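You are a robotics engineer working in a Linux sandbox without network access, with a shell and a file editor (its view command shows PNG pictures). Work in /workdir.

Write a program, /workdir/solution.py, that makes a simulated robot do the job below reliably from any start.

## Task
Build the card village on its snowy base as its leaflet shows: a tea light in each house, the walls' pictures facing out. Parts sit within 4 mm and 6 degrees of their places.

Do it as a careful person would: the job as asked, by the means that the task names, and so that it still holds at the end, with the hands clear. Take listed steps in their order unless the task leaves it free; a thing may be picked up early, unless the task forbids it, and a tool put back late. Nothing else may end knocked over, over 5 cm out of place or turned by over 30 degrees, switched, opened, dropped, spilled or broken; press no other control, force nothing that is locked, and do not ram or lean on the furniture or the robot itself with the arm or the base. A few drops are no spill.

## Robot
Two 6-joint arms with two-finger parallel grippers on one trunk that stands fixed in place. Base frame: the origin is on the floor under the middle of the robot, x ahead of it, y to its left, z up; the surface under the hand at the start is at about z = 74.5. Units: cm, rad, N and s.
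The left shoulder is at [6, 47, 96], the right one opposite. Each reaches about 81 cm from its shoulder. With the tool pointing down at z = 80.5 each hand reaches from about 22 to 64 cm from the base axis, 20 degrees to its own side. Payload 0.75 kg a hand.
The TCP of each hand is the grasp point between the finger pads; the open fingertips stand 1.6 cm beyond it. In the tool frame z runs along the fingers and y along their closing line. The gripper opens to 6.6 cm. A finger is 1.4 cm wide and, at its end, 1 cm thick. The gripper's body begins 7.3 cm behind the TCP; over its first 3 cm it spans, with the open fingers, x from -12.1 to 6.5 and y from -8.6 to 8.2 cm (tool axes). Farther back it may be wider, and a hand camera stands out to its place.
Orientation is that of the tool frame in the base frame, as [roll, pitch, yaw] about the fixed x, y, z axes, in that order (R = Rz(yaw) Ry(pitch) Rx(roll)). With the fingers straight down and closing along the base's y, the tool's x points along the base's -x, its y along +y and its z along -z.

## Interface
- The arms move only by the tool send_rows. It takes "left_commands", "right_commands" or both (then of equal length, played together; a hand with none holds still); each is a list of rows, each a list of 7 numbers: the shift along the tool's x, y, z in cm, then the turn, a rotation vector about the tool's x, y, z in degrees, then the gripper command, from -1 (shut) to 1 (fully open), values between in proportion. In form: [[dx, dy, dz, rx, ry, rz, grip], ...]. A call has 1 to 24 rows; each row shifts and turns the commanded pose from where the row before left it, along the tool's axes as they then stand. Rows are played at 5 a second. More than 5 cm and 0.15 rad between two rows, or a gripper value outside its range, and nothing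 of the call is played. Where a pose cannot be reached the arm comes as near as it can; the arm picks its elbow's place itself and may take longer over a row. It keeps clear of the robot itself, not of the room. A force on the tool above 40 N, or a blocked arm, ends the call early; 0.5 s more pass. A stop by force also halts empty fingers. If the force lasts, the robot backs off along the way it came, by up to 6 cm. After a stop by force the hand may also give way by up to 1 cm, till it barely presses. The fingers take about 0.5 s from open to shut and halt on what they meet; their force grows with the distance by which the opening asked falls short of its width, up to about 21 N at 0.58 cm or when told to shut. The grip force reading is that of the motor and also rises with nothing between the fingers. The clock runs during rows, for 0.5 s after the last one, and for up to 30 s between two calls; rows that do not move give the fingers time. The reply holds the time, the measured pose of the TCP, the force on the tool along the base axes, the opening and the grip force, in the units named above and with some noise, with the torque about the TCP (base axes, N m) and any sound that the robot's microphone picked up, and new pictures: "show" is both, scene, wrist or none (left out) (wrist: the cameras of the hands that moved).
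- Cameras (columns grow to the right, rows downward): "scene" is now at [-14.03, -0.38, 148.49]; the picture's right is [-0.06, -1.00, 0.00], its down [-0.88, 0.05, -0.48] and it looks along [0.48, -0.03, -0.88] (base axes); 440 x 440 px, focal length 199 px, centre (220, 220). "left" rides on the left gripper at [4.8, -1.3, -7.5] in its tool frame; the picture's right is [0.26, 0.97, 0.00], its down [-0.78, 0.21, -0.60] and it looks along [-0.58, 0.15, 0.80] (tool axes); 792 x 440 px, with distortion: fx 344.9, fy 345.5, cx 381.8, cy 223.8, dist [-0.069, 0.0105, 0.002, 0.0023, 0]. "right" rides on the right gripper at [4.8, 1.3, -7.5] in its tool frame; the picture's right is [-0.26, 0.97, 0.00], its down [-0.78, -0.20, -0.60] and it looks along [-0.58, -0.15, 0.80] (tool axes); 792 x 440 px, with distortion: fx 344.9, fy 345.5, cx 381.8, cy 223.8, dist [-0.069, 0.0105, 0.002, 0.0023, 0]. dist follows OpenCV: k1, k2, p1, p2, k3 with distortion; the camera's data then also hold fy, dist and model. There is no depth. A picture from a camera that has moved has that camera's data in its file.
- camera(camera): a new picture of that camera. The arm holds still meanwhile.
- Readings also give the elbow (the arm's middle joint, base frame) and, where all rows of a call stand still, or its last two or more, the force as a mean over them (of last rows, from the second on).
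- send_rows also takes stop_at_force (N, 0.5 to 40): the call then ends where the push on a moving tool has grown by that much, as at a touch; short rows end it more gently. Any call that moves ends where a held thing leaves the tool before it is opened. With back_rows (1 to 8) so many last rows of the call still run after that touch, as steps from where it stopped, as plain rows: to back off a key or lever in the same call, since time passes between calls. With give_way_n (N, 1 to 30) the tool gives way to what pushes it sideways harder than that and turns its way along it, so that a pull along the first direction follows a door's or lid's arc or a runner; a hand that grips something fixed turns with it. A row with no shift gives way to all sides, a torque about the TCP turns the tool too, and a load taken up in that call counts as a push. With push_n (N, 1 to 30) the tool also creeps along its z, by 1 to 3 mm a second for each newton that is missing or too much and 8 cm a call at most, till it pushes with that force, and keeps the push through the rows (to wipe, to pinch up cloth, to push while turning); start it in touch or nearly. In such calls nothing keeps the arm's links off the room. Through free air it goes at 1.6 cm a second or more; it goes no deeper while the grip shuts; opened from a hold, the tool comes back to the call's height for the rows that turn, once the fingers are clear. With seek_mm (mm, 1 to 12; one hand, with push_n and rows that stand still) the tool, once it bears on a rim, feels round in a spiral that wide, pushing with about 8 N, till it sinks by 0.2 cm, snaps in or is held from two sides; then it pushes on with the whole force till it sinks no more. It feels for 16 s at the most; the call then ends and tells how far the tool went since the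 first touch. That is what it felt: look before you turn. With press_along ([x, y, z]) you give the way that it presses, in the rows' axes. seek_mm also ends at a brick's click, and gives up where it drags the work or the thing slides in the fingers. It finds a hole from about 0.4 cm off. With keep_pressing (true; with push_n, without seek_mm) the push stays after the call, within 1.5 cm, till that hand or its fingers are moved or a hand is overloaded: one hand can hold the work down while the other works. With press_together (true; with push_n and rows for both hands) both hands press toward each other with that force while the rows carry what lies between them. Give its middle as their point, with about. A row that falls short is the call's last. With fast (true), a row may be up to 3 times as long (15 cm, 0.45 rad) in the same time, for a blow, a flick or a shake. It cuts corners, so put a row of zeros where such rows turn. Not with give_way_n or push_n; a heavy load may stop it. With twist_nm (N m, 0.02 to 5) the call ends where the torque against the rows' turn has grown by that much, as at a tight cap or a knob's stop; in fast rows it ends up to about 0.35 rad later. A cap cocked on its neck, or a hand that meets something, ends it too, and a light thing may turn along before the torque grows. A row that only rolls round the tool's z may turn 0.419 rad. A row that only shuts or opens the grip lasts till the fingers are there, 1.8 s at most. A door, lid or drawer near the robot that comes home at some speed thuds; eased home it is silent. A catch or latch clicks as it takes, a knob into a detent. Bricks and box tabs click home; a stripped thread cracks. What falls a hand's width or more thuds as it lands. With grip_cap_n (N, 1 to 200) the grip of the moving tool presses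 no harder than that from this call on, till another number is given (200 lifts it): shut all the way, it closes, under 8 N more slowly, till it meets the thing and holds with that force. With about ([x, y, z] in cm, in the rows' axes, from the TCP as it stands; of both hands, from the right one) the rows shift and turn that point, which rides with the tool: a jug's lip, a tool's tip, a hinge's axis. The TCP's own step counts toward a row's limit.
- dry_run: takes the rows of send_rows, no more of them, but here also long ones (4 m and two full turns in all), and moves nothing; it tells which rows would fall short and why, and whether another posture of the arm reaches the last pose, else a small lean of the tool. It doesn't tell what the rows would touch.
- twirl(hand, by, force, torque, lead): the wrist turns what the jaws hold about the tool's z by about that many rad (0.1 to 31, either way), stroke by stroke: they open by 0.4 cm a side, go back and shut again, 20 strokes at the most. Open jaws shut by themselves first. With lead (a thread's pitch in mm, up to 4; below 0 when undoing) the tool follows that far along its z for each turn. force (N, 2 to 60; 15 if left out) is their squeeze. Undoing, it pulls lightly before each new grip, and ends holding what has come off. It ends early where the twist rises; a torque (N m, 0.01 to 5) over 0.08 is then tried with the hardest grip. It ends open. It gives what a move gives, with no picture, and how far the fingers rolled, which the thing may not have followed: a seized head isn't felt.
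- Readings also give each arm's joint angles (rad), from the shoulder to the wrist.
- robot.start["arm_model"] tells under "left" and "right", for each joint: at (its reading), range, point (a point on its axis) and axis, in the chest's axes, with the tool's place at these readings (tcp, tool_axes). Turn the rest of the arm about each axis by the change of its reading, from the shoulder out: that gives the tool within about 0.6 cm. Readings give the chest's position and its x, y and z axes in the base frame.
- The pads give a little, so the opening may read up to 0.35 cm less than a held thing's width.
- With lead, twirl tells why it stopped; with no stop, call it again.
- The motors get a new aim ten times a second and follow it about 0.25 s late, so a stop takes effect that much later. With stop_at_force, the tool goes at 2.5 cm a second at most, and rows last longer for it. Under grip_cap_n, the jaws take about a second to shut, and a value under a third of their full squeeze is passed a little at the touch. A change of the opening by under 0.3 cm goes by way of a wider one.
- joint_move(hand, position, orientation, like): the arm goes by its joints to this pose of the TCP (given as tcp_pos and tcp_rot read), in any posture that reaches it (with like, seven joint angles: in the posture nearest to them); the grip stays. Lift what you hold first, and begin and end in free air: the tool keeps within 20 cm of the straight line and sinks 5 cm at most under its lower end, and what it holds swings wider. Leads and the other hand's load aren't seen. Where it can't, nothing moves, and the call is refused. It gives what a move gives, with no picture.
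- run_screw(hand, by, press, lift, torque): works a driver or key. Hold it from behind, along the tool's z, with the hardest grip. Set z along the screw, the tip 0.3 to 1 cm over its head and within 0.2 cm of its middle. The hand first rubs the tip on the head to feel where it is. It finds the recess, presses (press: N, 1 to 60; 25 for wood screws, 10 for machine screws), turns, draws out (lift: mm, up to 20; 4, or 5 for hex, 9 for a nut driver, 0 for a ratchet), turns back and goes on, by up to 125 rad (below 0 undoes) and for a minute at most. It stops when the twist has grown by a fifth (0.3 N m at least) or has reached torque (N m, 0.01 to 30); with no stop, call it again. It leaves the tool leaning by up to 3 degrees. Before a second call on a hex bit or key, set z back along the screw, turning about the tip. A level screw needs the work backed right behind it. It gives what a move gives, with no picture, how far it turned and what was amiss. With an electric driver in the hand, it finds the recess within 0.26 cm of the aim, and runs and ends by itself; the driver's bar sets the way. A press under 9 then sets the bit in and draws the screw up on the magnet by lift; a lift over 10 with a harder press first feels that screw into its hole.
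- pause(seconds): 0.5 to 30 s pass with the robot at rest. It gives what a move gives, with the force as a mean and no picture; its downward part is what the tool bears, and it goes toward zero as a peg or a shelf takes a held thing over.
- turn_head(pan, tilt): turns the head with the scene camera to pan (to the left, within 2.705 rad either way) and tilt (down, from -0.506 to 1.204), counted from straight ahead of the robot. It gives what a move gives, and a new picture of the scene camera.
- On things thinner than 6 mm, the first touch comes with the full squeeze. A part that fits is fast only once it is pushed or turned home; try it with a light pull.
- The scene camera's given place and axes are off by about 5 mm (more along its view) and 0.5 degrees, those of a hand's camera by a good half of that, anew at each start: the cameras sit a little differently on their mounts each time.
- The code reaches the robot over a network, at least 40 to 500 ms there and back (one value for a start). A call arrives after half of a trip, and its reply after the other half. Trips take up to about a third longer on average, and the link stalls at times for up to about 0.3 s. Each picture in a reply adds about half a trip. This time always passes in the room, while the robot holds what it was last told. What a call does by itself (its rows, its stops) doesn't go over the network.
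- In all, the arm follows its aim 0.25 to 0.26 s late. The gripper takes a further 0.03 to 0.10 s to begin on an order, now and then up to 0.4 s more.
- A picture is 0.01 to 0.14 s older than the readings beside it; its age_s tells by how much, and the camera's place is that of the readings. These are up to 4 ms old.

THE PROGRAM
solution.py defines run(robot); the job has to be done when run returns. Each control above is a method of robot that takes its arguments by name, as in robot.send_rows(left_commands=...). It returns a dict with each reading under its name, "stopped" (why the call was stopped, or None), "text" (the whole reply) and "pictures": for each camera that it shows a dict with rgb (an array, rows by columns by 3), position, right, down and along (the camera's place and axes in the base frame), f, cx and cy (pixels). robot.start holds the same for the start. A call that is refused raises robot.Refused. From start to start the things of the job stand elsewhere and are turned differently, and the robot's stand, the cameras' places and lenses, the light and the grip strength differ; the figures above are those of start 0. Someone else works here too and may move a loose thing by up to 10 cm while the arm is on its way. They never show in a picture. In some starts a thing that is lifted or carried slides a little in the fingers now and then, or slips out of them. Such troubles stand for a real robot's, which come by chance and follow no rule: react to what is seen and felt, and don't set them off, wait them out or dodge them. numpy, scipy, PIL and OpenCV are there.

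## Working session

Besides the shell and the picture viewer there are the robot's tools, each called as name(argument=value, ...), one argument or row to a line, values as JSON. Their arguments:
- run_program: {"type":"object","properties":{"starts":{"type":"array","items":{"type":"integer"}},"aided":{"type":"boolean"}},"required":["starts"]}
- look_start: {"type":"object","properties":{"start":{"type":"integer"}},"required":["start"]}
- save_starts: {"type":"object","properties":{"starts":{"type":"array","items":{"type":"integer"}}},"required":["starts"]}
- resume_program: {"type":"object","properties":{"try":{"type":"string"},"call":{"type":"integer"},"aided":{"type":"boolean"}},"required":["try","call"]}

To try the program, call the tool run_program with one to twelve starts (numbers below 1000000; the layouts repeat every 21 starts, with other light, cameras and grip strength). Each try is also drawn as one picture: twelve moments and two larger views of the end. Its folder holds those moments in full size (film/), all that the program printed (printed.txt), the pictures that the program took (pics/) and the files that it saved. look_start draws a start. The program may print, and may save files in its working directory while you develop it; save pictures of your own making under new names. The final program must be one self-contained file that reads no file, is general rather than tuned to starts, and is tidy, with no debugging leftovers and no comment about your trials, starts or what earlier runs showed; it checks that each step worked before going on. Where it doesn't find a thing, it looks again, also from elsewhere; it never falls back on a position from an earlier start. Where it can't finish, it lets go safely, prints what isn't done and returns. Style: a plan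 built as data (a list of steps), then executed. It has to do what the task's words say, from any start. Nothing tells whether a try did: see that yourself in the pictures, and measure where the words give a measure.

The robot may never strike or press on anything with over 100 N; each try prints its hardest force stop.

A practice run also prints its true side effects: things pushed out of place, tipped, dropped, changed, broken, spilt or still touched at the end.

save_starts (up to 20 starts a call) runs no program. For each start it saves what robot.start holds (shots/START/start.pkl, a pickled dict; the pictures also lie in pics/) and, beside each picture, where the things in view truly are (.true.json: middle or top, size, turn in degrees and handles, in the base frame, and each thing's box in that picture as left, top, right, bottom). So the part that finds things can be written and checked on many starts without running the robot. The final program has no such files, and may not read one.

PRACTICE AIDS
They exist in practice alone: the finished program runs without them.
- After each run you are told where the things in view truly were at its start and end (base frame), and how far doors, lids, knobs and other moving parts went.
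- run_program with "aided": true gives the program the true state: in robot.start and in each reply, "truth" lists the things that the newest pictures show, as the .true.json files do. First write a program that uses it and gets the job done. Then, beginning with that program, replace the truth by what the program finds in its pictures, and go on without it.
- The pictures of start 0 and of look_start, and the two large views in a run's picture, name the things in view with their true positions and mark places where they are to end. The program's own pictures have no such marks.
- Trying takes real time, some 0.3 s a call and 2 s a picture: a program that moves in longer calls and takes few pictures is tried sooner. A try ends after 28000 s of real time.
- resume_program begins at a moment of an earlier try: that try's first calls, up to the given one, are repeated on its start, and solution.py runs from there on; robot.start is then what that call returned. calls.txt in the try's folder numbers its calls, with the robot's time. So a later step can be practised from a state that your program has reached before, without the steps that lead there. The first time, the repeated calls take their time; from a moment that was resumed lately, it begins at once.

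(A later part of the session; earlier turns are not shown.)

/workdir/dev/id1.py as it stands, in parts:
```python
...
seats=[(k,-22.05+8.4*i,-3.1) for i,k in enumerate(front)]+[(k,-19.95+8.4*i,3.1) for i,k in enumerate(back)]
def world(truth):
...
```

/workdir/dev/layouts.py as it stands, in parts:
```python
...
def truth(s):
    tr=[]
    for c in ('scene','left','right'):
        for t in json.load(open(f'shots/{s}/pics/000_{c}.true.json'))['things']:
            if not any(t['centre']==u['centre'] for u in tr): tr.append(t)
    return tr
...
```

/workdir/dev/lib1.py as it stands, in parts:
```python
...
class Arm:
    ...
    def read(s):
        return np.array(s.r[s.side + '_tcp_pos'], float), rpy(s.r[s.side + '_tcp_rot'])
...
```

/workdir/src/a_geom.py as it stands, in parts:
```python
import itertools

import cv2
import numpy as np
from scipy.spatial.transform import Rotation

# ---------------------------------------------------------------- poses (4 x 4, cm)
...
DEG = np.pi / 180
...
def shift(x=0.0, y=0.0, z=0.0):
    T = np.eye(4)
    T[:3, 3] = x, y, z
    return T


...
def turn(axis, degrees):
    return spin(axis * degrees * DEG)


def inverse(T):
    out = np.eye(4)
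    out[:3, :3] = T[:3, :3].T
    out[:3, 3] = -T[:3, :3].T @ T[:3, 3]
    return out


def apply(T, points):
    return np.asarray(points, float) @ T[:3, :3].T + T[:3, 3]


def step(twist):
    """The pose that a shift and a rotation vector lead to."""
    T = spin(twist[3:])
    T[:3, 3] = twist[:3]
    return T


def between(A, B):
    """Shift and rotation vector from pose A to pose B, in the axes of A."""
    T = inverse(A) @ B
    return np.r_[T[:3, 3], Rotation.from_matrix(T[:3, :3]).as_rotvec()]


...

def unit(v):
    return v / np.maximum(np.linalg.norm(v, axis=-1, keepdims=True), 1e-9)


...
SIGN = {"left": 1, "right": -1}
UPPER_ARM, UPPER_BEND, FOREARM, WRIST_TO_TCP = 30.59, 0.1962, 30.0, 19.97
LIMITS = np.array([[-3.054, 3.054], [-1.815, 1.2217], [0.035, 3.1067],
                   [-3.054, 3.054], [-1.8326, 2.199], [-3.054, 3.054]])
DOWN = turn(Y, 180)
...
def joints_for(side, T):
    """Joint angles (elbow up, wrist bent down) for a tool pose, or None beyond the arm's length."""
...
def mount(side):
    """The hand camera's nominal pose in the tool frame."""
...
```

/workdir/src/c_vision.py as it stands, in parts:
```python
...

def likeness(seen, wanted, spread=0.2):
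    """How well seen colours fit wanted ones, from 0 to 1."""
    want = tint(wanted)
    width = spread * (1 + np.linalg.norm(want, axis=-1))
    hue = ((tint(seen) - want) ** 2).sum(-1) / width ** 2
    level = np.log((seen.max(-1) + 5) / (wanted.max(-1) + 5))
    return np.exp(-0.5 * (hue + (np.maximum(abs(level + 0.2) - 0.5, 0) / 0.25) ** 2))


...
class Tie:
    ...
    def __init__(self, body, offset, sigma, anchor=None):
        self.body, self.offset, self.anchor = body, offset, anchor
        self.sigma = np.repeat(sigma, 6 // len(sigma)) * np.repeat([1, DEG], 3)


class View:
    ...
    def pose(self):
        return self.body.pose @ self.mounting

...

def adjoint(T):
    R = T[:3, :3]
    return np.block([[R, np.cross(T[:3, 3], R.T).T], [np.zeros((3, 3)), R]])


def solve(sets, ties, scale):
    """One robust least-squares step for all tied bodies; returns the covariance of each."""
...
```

View /workdir/tmp/b.png

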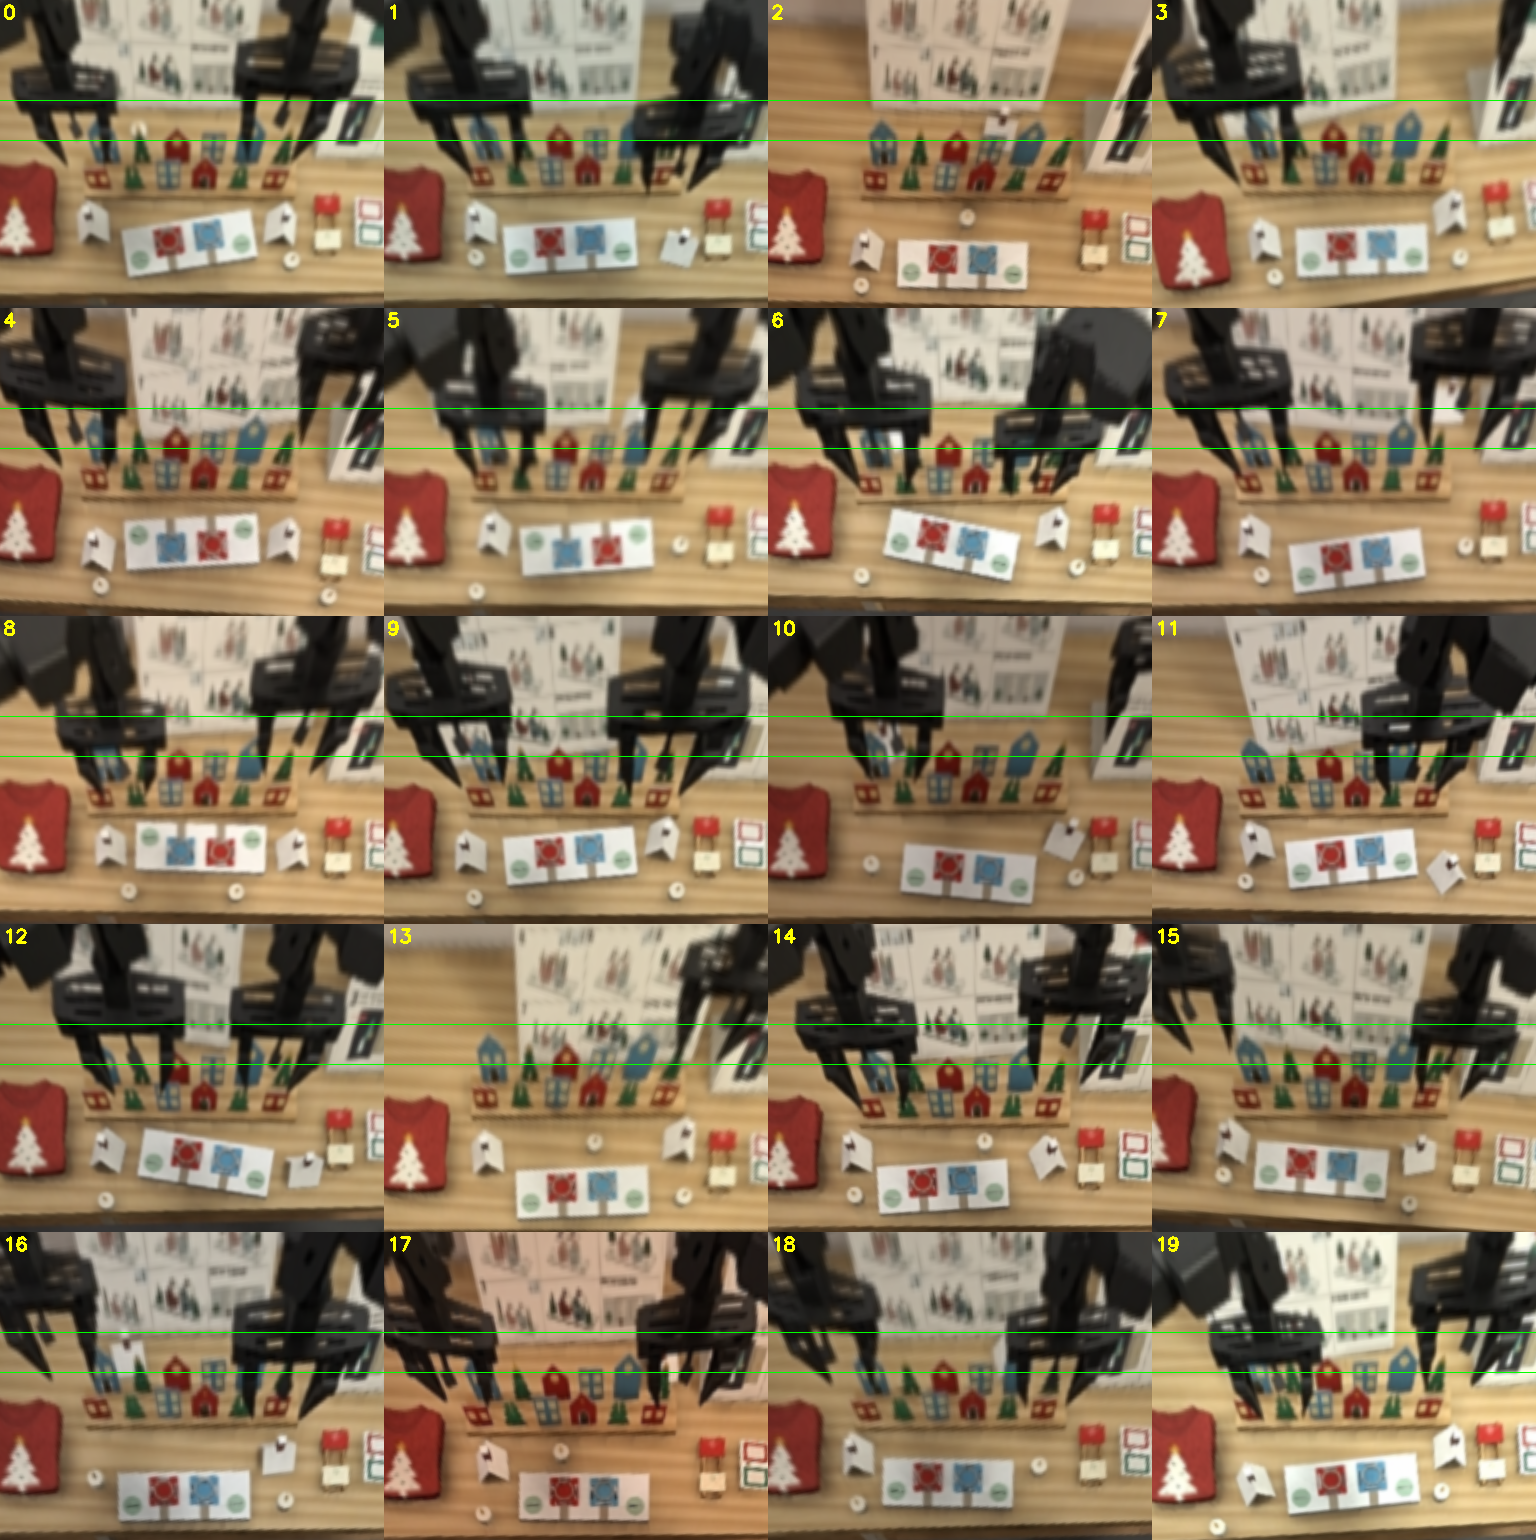

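```bash
cd /workdir && python3 - <<'EOF'
s=open('src/a_geom.py').read()
s=s.replace("import itertools\n\nimport cv2\nimport numpy as np\nfrom scipy.spatial.transform import Rotation\n",
"import functools\nimport itertools\n\nimport cv2\nimport numpy as np\nfrom scipy.optimize import least_squares\nfrom scipy.spatial import ConvexHull\nfrom scipy.spatial.transform import Rotation\n")
s=s.replace('''def unit(v):''','''def blend(A, B, part):
    return A @ step(between(A, B) * part)


def adjoint(T):
    R = T[:3, :3]
    return np.block([[R, np.cross(T[:3, 3], R.T).T], [np.zeros((3, 3)), R]])


def spread(*sizes):
    """Six sizes in cm and rad, from two or six in cm and degrees."""
    return np.repeat(sizes, 6 // len(sizes)) * np.repeat([1, DEG], 3)


def unit(v):''')
open('src/a_geom.py','w').write(s)
s=open('src/c_vision.py').read()
s=s.replace('''def adjoint(T):
    R = T[:3, :3]
    return np.block([[R, np.cross(T[:3, 3], R.T).T], [np.zeros((3, 3)), R]])


''','')
s=s.replace("np.repeat(sigma, 6 // len(sigma)) * np.repeat([1, DEG], 3)","spread(*sigma)").replace("spread=0.2","breadth=0.2").replace("width = spread *","width = breadth *")
open('src/c_vision.py','w').write(s)
EOF
cat > src/b_shapes.py <<'EOF'


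# ---------------------------------------------------------------- what the things look like

RED, BLUE, FIR, MINT = (165, 38, 34), (75, 135, 175), (38, 108, 60), (145, 178, 148)
WHITE, CREAM, FLAME, BRICK = (220, 220, 218), (225, 218, 198), (215, 170, 75), (115, 52, 42)
WOOD, GRAVEL, RING, KRAFT = (190, 155, 105), (150, 135, 112), (175, 160, 135), (170, 140, 100)
PAINT = {"red": RED, "blue": BLUE}

BOARD = 1.4             # thickness of the base and of the rack
CARD = 0.3              # thickness of a card
TAB = 0.8               # length of the tab under a card
TAB_WIDTH = {"door": 4.0, "gable": 2.8, "window": 3.4, "short": 3.0, "tall": 5.4}
PLOTS = {"red": (-4.9, 1.2), "blue": (4.9, 1.2)}
LAWNS = {"red": (-12.6, -2.2), "blue": (12.6, -2.2)}
WALL_OFFSET = 2.95      # from the middle of a plot to its slots
WALL_SIDES = (("door", 0), ("window", 90), ("gable", 180), ("window", 270))
EAVES = {"red": 5.0, "blue": 7.0}
GABLE = 3.15            # height of a gable above the eaves
RIDGE = 4.06            # height of a roof's ridge above its lower edges
OPEN = 6.6              # the gripper's full opening


def rectangle(x, y, half_x, half_y):
    return np.array([(x - half_x, y - half_y), (x + half_x, y - half_y),
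                     (x + half_x, y + half_y), (x - half_x, y + half_y)])


def circle(x, y, radius, count=48, arc=360):
    angles = np.linspace(0, arc * DEG, count, endpoint=arc < 360)
    return np.c_[x + radius * np.cos(angles), y + radius * np.sin(angles)]


def mirrored(right_half):
    """The whole outline of a shape that is symmetric about x = 0."""
    half = np.array(right_half, float)
    return np.vstack([half, half[half[:, 0] > 0][::-1] * (-1, 1)])


def flat(points, z=0.0):
    return np.c_[points, np.full(len(points), z)]


def box(xs, ys, zs):
    return np.array(list(itertools.product(xs, ys, zs)), float)


class Shape:
    """A thing's coloured edges and patches, the triangles that hide what lies behind, and its bulk."""

    def __init__(self):
        self.edges = np.zeros((0, 15))      # point, tangent, face normal, colour inside, colour outside
        self.patches = np.zeros((0, 10))    # point, normal, colour, weight
        self.triangles = np.zeros((0, 3, 3))
        self.hulls = []
        self.hides_itself = False

    def line(self, frame, corners, inside, outside=None, closed=True, gap=0.3):
        """Edges in the plane z = 0 of a frame, seen from +z, with the inside to their left."""
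        corners = np.asarray(corners, float)
        ends = np.roll(corners, -1, 0)
        for a, b in list(zip(corners, ends))[:None if closed else -1]:
            count = max(1, round(np.linalg.norm(b - a) / gap))
            points = apply(frame, flat(a + (b - a) * (np.arange(count)[:, None] + 0.5) / count))
            rest = np.r_[frame[:3, :2] @ unit(b - a), frame[:3, 2], inside, outside or (np.nan,) * 3]
            self.edges = np.vstack([self.edges, np.c_[points, np.tile(rest, (count, 1))]])

    def paint(self, frame, points, colour, weight=1.0):
        """Spots of a colour, seen from +z; with a negative weight, spots that must not have it."""
        rest = np.r_[frame[:3, 2], colour, weight]
        self.patches = np.vstack([self.patches, np.c_[apply(frame, flat(points)), np.tile(rest, (len(points), 1))]])

    def sheet(self, frame, corners, thickness=CARD):
        """A convex plate below the plane z = 0 of a frame."""
        p = apply(frame, flat(corners, -thickness / 2))
        self.triangles = np.vstack([self.triangles, [(p[0], p[i], p[i + 1]) for i in range(1, len(p) - 1)]])
        self.hulls.append(ConvexHull(apply(frame, np.vstack([flat(corners), flat(corners, -thickness)]))))

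    def block(self, corners):
        self.hulls.append(ConvexHull(corners))
        self.triangles = np.vstack([self.triangles, corners[self.hulls[-1].simplices]])

    @functools.cached_property
    def corners(self):
        return np.vstack([hull.points[hull.vertices] for hull in self.hulls])

    @functools.cached_property
    def dots(self):
        """Points all over the surface."""
        points = []
        for a, b, c in np.vstack([hull.points[hull.simplices] for hull in self.hulls]):
            count = int(max(np.linalg.norm([a - b, b - c, c - a], axis=1)) / 0.4) + 1
            i, j = np.triu_indices(count + 1)
            points.append(a + np.outer(i, b - a) / count + np.outer(j - i, c - a) / count)
        points = np.vstack([self.corners] + points)
        pitch = max(0.7, np.ptp(points, axis=0).max() / 25)
        return points[np.unique(np.floor(points / pitch), axis=0, return_index=True)[1]]

    @functools.cached_property
    def planes(self):
        """The bounding planes of each hull, as many for each."""
        sets = [np.unique(hull.equations.round(5), axis=0) for hull in self.hulls]
        return np.array([np.resize(planes, (max(map(len, sets)), 4)) for planes in sets], np.float32)

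    def gap(self, pose, points):
        """The least distance between the shape, standing at a pose, and some points."""
        local = apply(inverse(pose), points)
        near = ((local > self.corners.min(0) - 4) & (local < self.corners.max(0) + 4)).all(1)
        heights = self.planes[..., :3] @ local[near].T.astype(np.float32) + self.planes[..., 3:]
        return float(heights.max(1).min(initial=4.0))


def base_shape():
    """Base frame: z = 0 on its top, x toward the blue plot, the paths on the side of -y."""
    shape, top = Shape(), np.eye(4)
    shape.line(top, rectangle(0, 0, 16, 5.75), WHITE, WOOD, gap=0.6)
    shape.paint(top, box((-15, -10, 0, 10, 15), (-4.9, 1.5, 4.7), [0])[:, :2], WHITE)
    for colour, (x, y) in PLOTS.items():
        for kind, side in WALL_SIDES:
            frame = shift(x, y) @ turn(Z, side)
            shape.line(frame, [(-3.1, -3.5), (3.1, -3.5)], PAINT[colour], WHITE, False)
            shape.line(frame, rectangle(0, -WALL_OFFSET, TAB_WIDTH[kind] / 2 + 0.16, 0.285)[::-1], PAINT[colour], WHITE)
        for side in (-1, 1):
            shape.line(top, [(x + 1.1 * side, -4 - 1.6 * side), (x + 1.1 * side, -4 + 1.6 * side)], GRAVEL, WHITE, False)
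        shape.line(shift(x, y, 0.4), circle(0, 0, 2.35), RING)
        shape.line(top, circle(*LAWNS[colour], 2.305), MINT, WHITE)
        shape.paint(top, np.vstack([rectangle(x, y, 2.7, 2.7), circle(x, y, 1.0, 6)]), PAINT[colour])
        shape.paint(top, rectangle(*LAWNS[colour], 1.0, 1.2), MINT)
    shape.hulls.append(ConvexHull(box((-16, 16), (-5.75, 5.75), (-0.01, 0))))
    return shape


def card_outline(kind, colour):
    if kind == "short":
        return mirrored([(1.5, -TAB), (1.5, 0), (2.7, 0), (2.7, 0.25), (1.62, 2.2), (2.25, 2.2), (1.25, 4.2),
                         (1.75, 4.2), (0.78, 6.0), (0.45, 6.0), (0.18, 5.4), (0.18, 3.0)])
    if kind == "tall":
        return mirrored([(0, 3.0), (0.18, 3.0), (0.18, 0.6), (0.45, 0), (2.7, 0), (2.7, 0.25), (1.72, 2.2), (2.3, 2.2),
                         (1.32, 4.2), (1.8, 4.2), (0.9, 6.0), (1.3, 6.0), (0.65, 7.6), (0.9, 7.6), (0, 9.2)])
    tab, eaves = TAB_WIDTH[kind] / 2, EAVES[colour]
    top = [(2.75, 0), (2.75, eaves)] if kind == "window" else [(3.1, 0), (3.1, eaves + 0.05), (0, eaves + GABLE)]
    return mirrored([(tab, -TAB), (tab, 0)] + top)


def card_shape(kind, colour):
    """Card frame: x along the card, z up from its shoulders, the picture on the side of -y."""
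    shape, outline = Shape(), card_outline(kind, colour)
    front = turn(X, 90) @ shift(z=CARD / 2)
    paint = PAINT.get(colour, FIR)
    plain = [(x, z) for x in (-1.6, 1.6) for z in (1.0, 4.0)] if colour else [(-1.2, 1.2), (1.2, 1.2), (-0.8, 3), (0.8, 3)]
    for face, tone in ((front, paint), (turn(Z, 180) @ front, KRAFT if colour else FIR)):
        shape.line(face, outline, tone)
        shape.paint(face, plain + [(0, outline[:, 1].max() - 1)], tone)
    if kind == "window":
        rows = (2.55,) if colour == "red" else (2.15, 5.15)
    else:
        rows = (5.15,) if (kind, colour) == ("door", "blue") else ()
    for x, z in itertools.product((-1.4, 1.4), rows):
        shape.line(front, rectangle(x, z, 0.8, 0.95)[::-1], paint, WHITE)
    if kind == "door":
        arch = np.vstack([(1.2, 0.1), circle(0, 2.35, 1.2, 13, 180), (-1.2, 0.1)])
        shape.line(front, arch[::-1], paint, WHITE, False)
    if kind == "gable":
        shape.line(front, circle(0, EAVES[colour] + 0.25, 0.95, 24)[::-1], paint, WHITE)
    upper = outline[outline[:, 1] >= 0]
    shape.sheet(front, upper[ConvexHull(upper).vertices])
    if kind != "tall":
        shape.sheet(front, rectangle(0, -TAB / 2, TAB_WIDTH[kind] / 2, TAB / 2))
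    return shape


def roof_shape():
    """Roof frame: z = 0 under its lower edges, the ridge along y."""
    shape, length = Shape(), 3.83 * np.sqrt(2)
    shape.hides_itself = True
    for side in (0, 180):
        slope = turn(Z, side) @ shift(z=RIDGE) @ turn(Y, 45)
        shape.line(slope, rectangle(length / 2, 0, length / 2, 3.8), WHITE, closed=False)
        shape.sheet(slope, rectangle(length / 2, 0, length / 2, 3.8))
        shape.paint(slope, box((2, 4.5), (-3, 0, 3), [0])[:, :2], WHITE)
        shape.paint(slope, box([0.5], (-3, 3), [0])[:, :2], WHITE)
        shape.paint(turn(Z, side), [(5.2, -2.5), (5.2, 2.5), (-2.8, 5.2), (2.8, 5.2)], WHITE, -0.7)
    for side, foot in ((0, RIDGE), (90, RIDGE - 0.8), (180, RIDGE), (270, RIDGE - 0.8)):
        wall = turn(Z, side) @ turn(X, 90) @ shift(z=0.8)
        shape.line(wall, [(-0.8, 5.6), (-0.8, RIDGE - 0.8), (0, foot), (0.8, RIDGE - 0.8), (0.8, 5.6)], BRICK, closed=False)
        shape.paint(wall, [(0, 4.4), (0, 5.2)], BRICK, 2)
    shape.block(box((-0.8, 0.8), (-0.8, 0.8), (3.3, 6.1)))
    return shape


def light_shape():
    """Tea light frame: z = 0 under the middle of its body."""
    shape, top = Shape(), shift(z=1.7)
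    shape.line(top, circle(0, 0, 1.9), CREAM)
    shape.paint(top, circle(0, 0, 1.3, 10), CREAM)
    shape.paint(shift(z=2.5), [(0, 0)], FLAME, 3)
    shape.paint(np.eye(4), circle(0, 0, 3.4, 10), CREAM, -0.7)
    shape.sheet(top, circle(0, 0, 1.9, 10), 1.7)
    shape.block(box((-0.35, 0.35), (-0.35, 0.35), (1.7, 3.6)))
    return shape


@functools.lru_cache(None)
def hand_shape(side, opening):
    """Tool frame: two fingers, their rail, the camera, a bracket and the wrist."""
    shape = Shape()
    for way in (-1, 1):
        cuts = ((1.6, 0.7, (0, 0.35)), (-4.8, 2.8, (0.4, 2.3)), (-7.0, 2.8, (0.5, 2.3)))
        shape.block(np.vstack([box((-x, x), way * (opening / 2 + np.array(ys)), [z]) for z, x, ys in cuts]))
    half = max(7.9, 5.4 + opening / 2)
    shape.block(box((-2.8, 2.8), (-half, half), (-10.5, -7.0)))
    shape.block(mount(side)[:3, 3] + box((-1.3, 1.8), (-1.3, 1.3), (-2.5, 0.6)))
    shape.block(box((-12.4, -2), (-2.6, 2.6), (-14, -8.8)))
    shape.block(box((-4.5, 4.5), (-4.5, 4.5), (-24, -10.5)))
    return shape


def forearm_shape():
    """In the frame of the fourth joint, from the wrist back past the elbow."""
    shape = Shape()
    shape.block(box((-4, 4), (-4.5, 4.5), (-FOREARM - 4, 0)))
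    return shape
EOF
cat > dev/plan0.py <<'EOF'
exec(open('dev/layouts.py').read().split("if __name__=='__main__':\n    ims")[0])
LEAF=[17.5,18,17,17,14,16,21,15,16,11,20,12,15,11,12,12,19,18,19,14]
def posture(side,T):
    q=joints_for(side,T)
    if q is None or q[2]<UPPER_BEND+0.35 or q[4]<0.3 or (q<LIMITS[:,0]+0.05).any() or (q>LIMITS[:,1]-0.04).any(): return None
    return q
def pinch(kind,colour):
    return {'door':EAVES.get(colour,0)+1.5,'gable':EAVES.get(colour,0)+1.5,'window':EAVES.get(colour,0)-0.5,'short':5.3,'tall':7.7}[kind]
order=[6,9,8,10,3,0,5,2,1,4,7,11]
order=[6,3,8,10,0,5,2,9,1,4,7,11]
for s in range(20):
    tr=truth(s); base,rack,cards=world(tr)
    leaf=apply(rack.pose,[(u,LEAF[s]+h*0.35,h-1.4) for u in range(-26,22) for h in range(0,26)])
    left=list(range(12)); out=[]
    for grp in ([6,3,8,10],[0,5,2,9],[1,4],[7,11]):
      for i in grp:
        k=seats[i][0]; c=cards[i]
        pts=np.vstack([leaf]+[apply(cards[j].pose,cards[j].shape.dots) for j in left if j!=i])
        best=None
        for lean in (0,5,10,15,20):
            for at in range(0,70,5):
                for side,g in SIGN.items():
                    for flip in (90,-90):
                        for px in (0,1.2) if k[1] else (0,):
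                            T=c.pose@shift(-g*px,0,pinch(*k)-(px*0.6 if k[0]!='window' else 0))@turn(Y,-g*at)@turn(X,lean)@turn(Z,flip)@DOWN
                            if posture(side,T) is None: continue
                            gap=hand_shape(side,1.6).gap(T,pts)
                            if gap>0.5 and best is None: best=f'{side[0]}{at}'+(f'/{lean}' if lean else '')
                if best: break
            if best: break
        out.append(f'{best or "----":7}'); left.remove(i)
    print(f'{s:2}',' '.join(out))
print([seats[i][0] for i in [6,3,8,10,0,5,2,9,1,4,7,11]])
EOF
time python3 dev/plan0.py
```

```text
 0 l0      r0      l35/5   r0      l0      r0      l15     r20     l0      r0      l20     r0     
 1 l0      l25     l35     r25     l0      r0      l0      r55     l0      r5      l15     r0     
 2 l40     r0      r25     r0      l5      r0      r0      r0      r30     r0      r45/5   r0     
 3 l35/15  r0      r30     r0      l20     r0      r15     r5      r45     r0      r50/10  r0     
 4 l0      r20     l30/10  r30     l0      r0      l15     r40/5   l0      r0      l25     r10    
 5 l15     r0      r35/5   r0      l0      r0      r20     r15     l10     r0      l45     r0     
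 6 l0      r10     l35     r5      l0      r0      l10     r30     l0      r0      l15     r0     
 7 l0      l20     l25     r25     l0      r0      l0      r55     l0      r5      l5      r0     
 8 l0      r10     l30/5   r10     l0      r0      l10     r30     l0      r0      l15     r0     
 9 l0      r15     l30/5   r10     l0      r0      l5      r35     l0      r0      l15     r0     
10 l15     r0      r35/5   r0      l0      r0      r20     r15     l10     r0      l45     r0     
11 l0      l15     l20     r20     l0      r0      l0      r50     l0      r5      l0      r0     
12 l0      r5      l30     r0      l0      r0      l0      r20     l0      r0      l10     r0     
13 l40     r0      r30/5   r0      l5      r0      r15     r20     l30     r0      l45/15  r0     
14 l0      l20     l30     r25     l0      r0      l0      r40/5   l0      r5      l10     r0     
15 l0      l20     l25     r40     l0      r0      l0      l45/5   l0      r10     l5      r15    
16 l0      l25     l35     r25     l0      r0      l0      r55     l0      r5      l15     r0     
17 l0      l10     l20     r35     l0      r0      l0      l50     l0      r20     l0      r15    
18 l0      l15     l25     r20     l0      r0      l0      r50     l0      r5      l5      r0     
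19 l5      r10     l35/10  r5      l0      r0      l15     r30     l0      r0      l35     r0     
[('door', 'blue'), ('door', 'red'), ('gable', 'red'), ('gable', 'blue'), ('window', 'red'), ('window', 'red'), ('window', 'blue'), ('window', 'blue'), ('short', None), ('short', None), ('tall', None), ('tall', None)]
real	0m3.465s
user	0m3.271s
sys	0m0.144s
```

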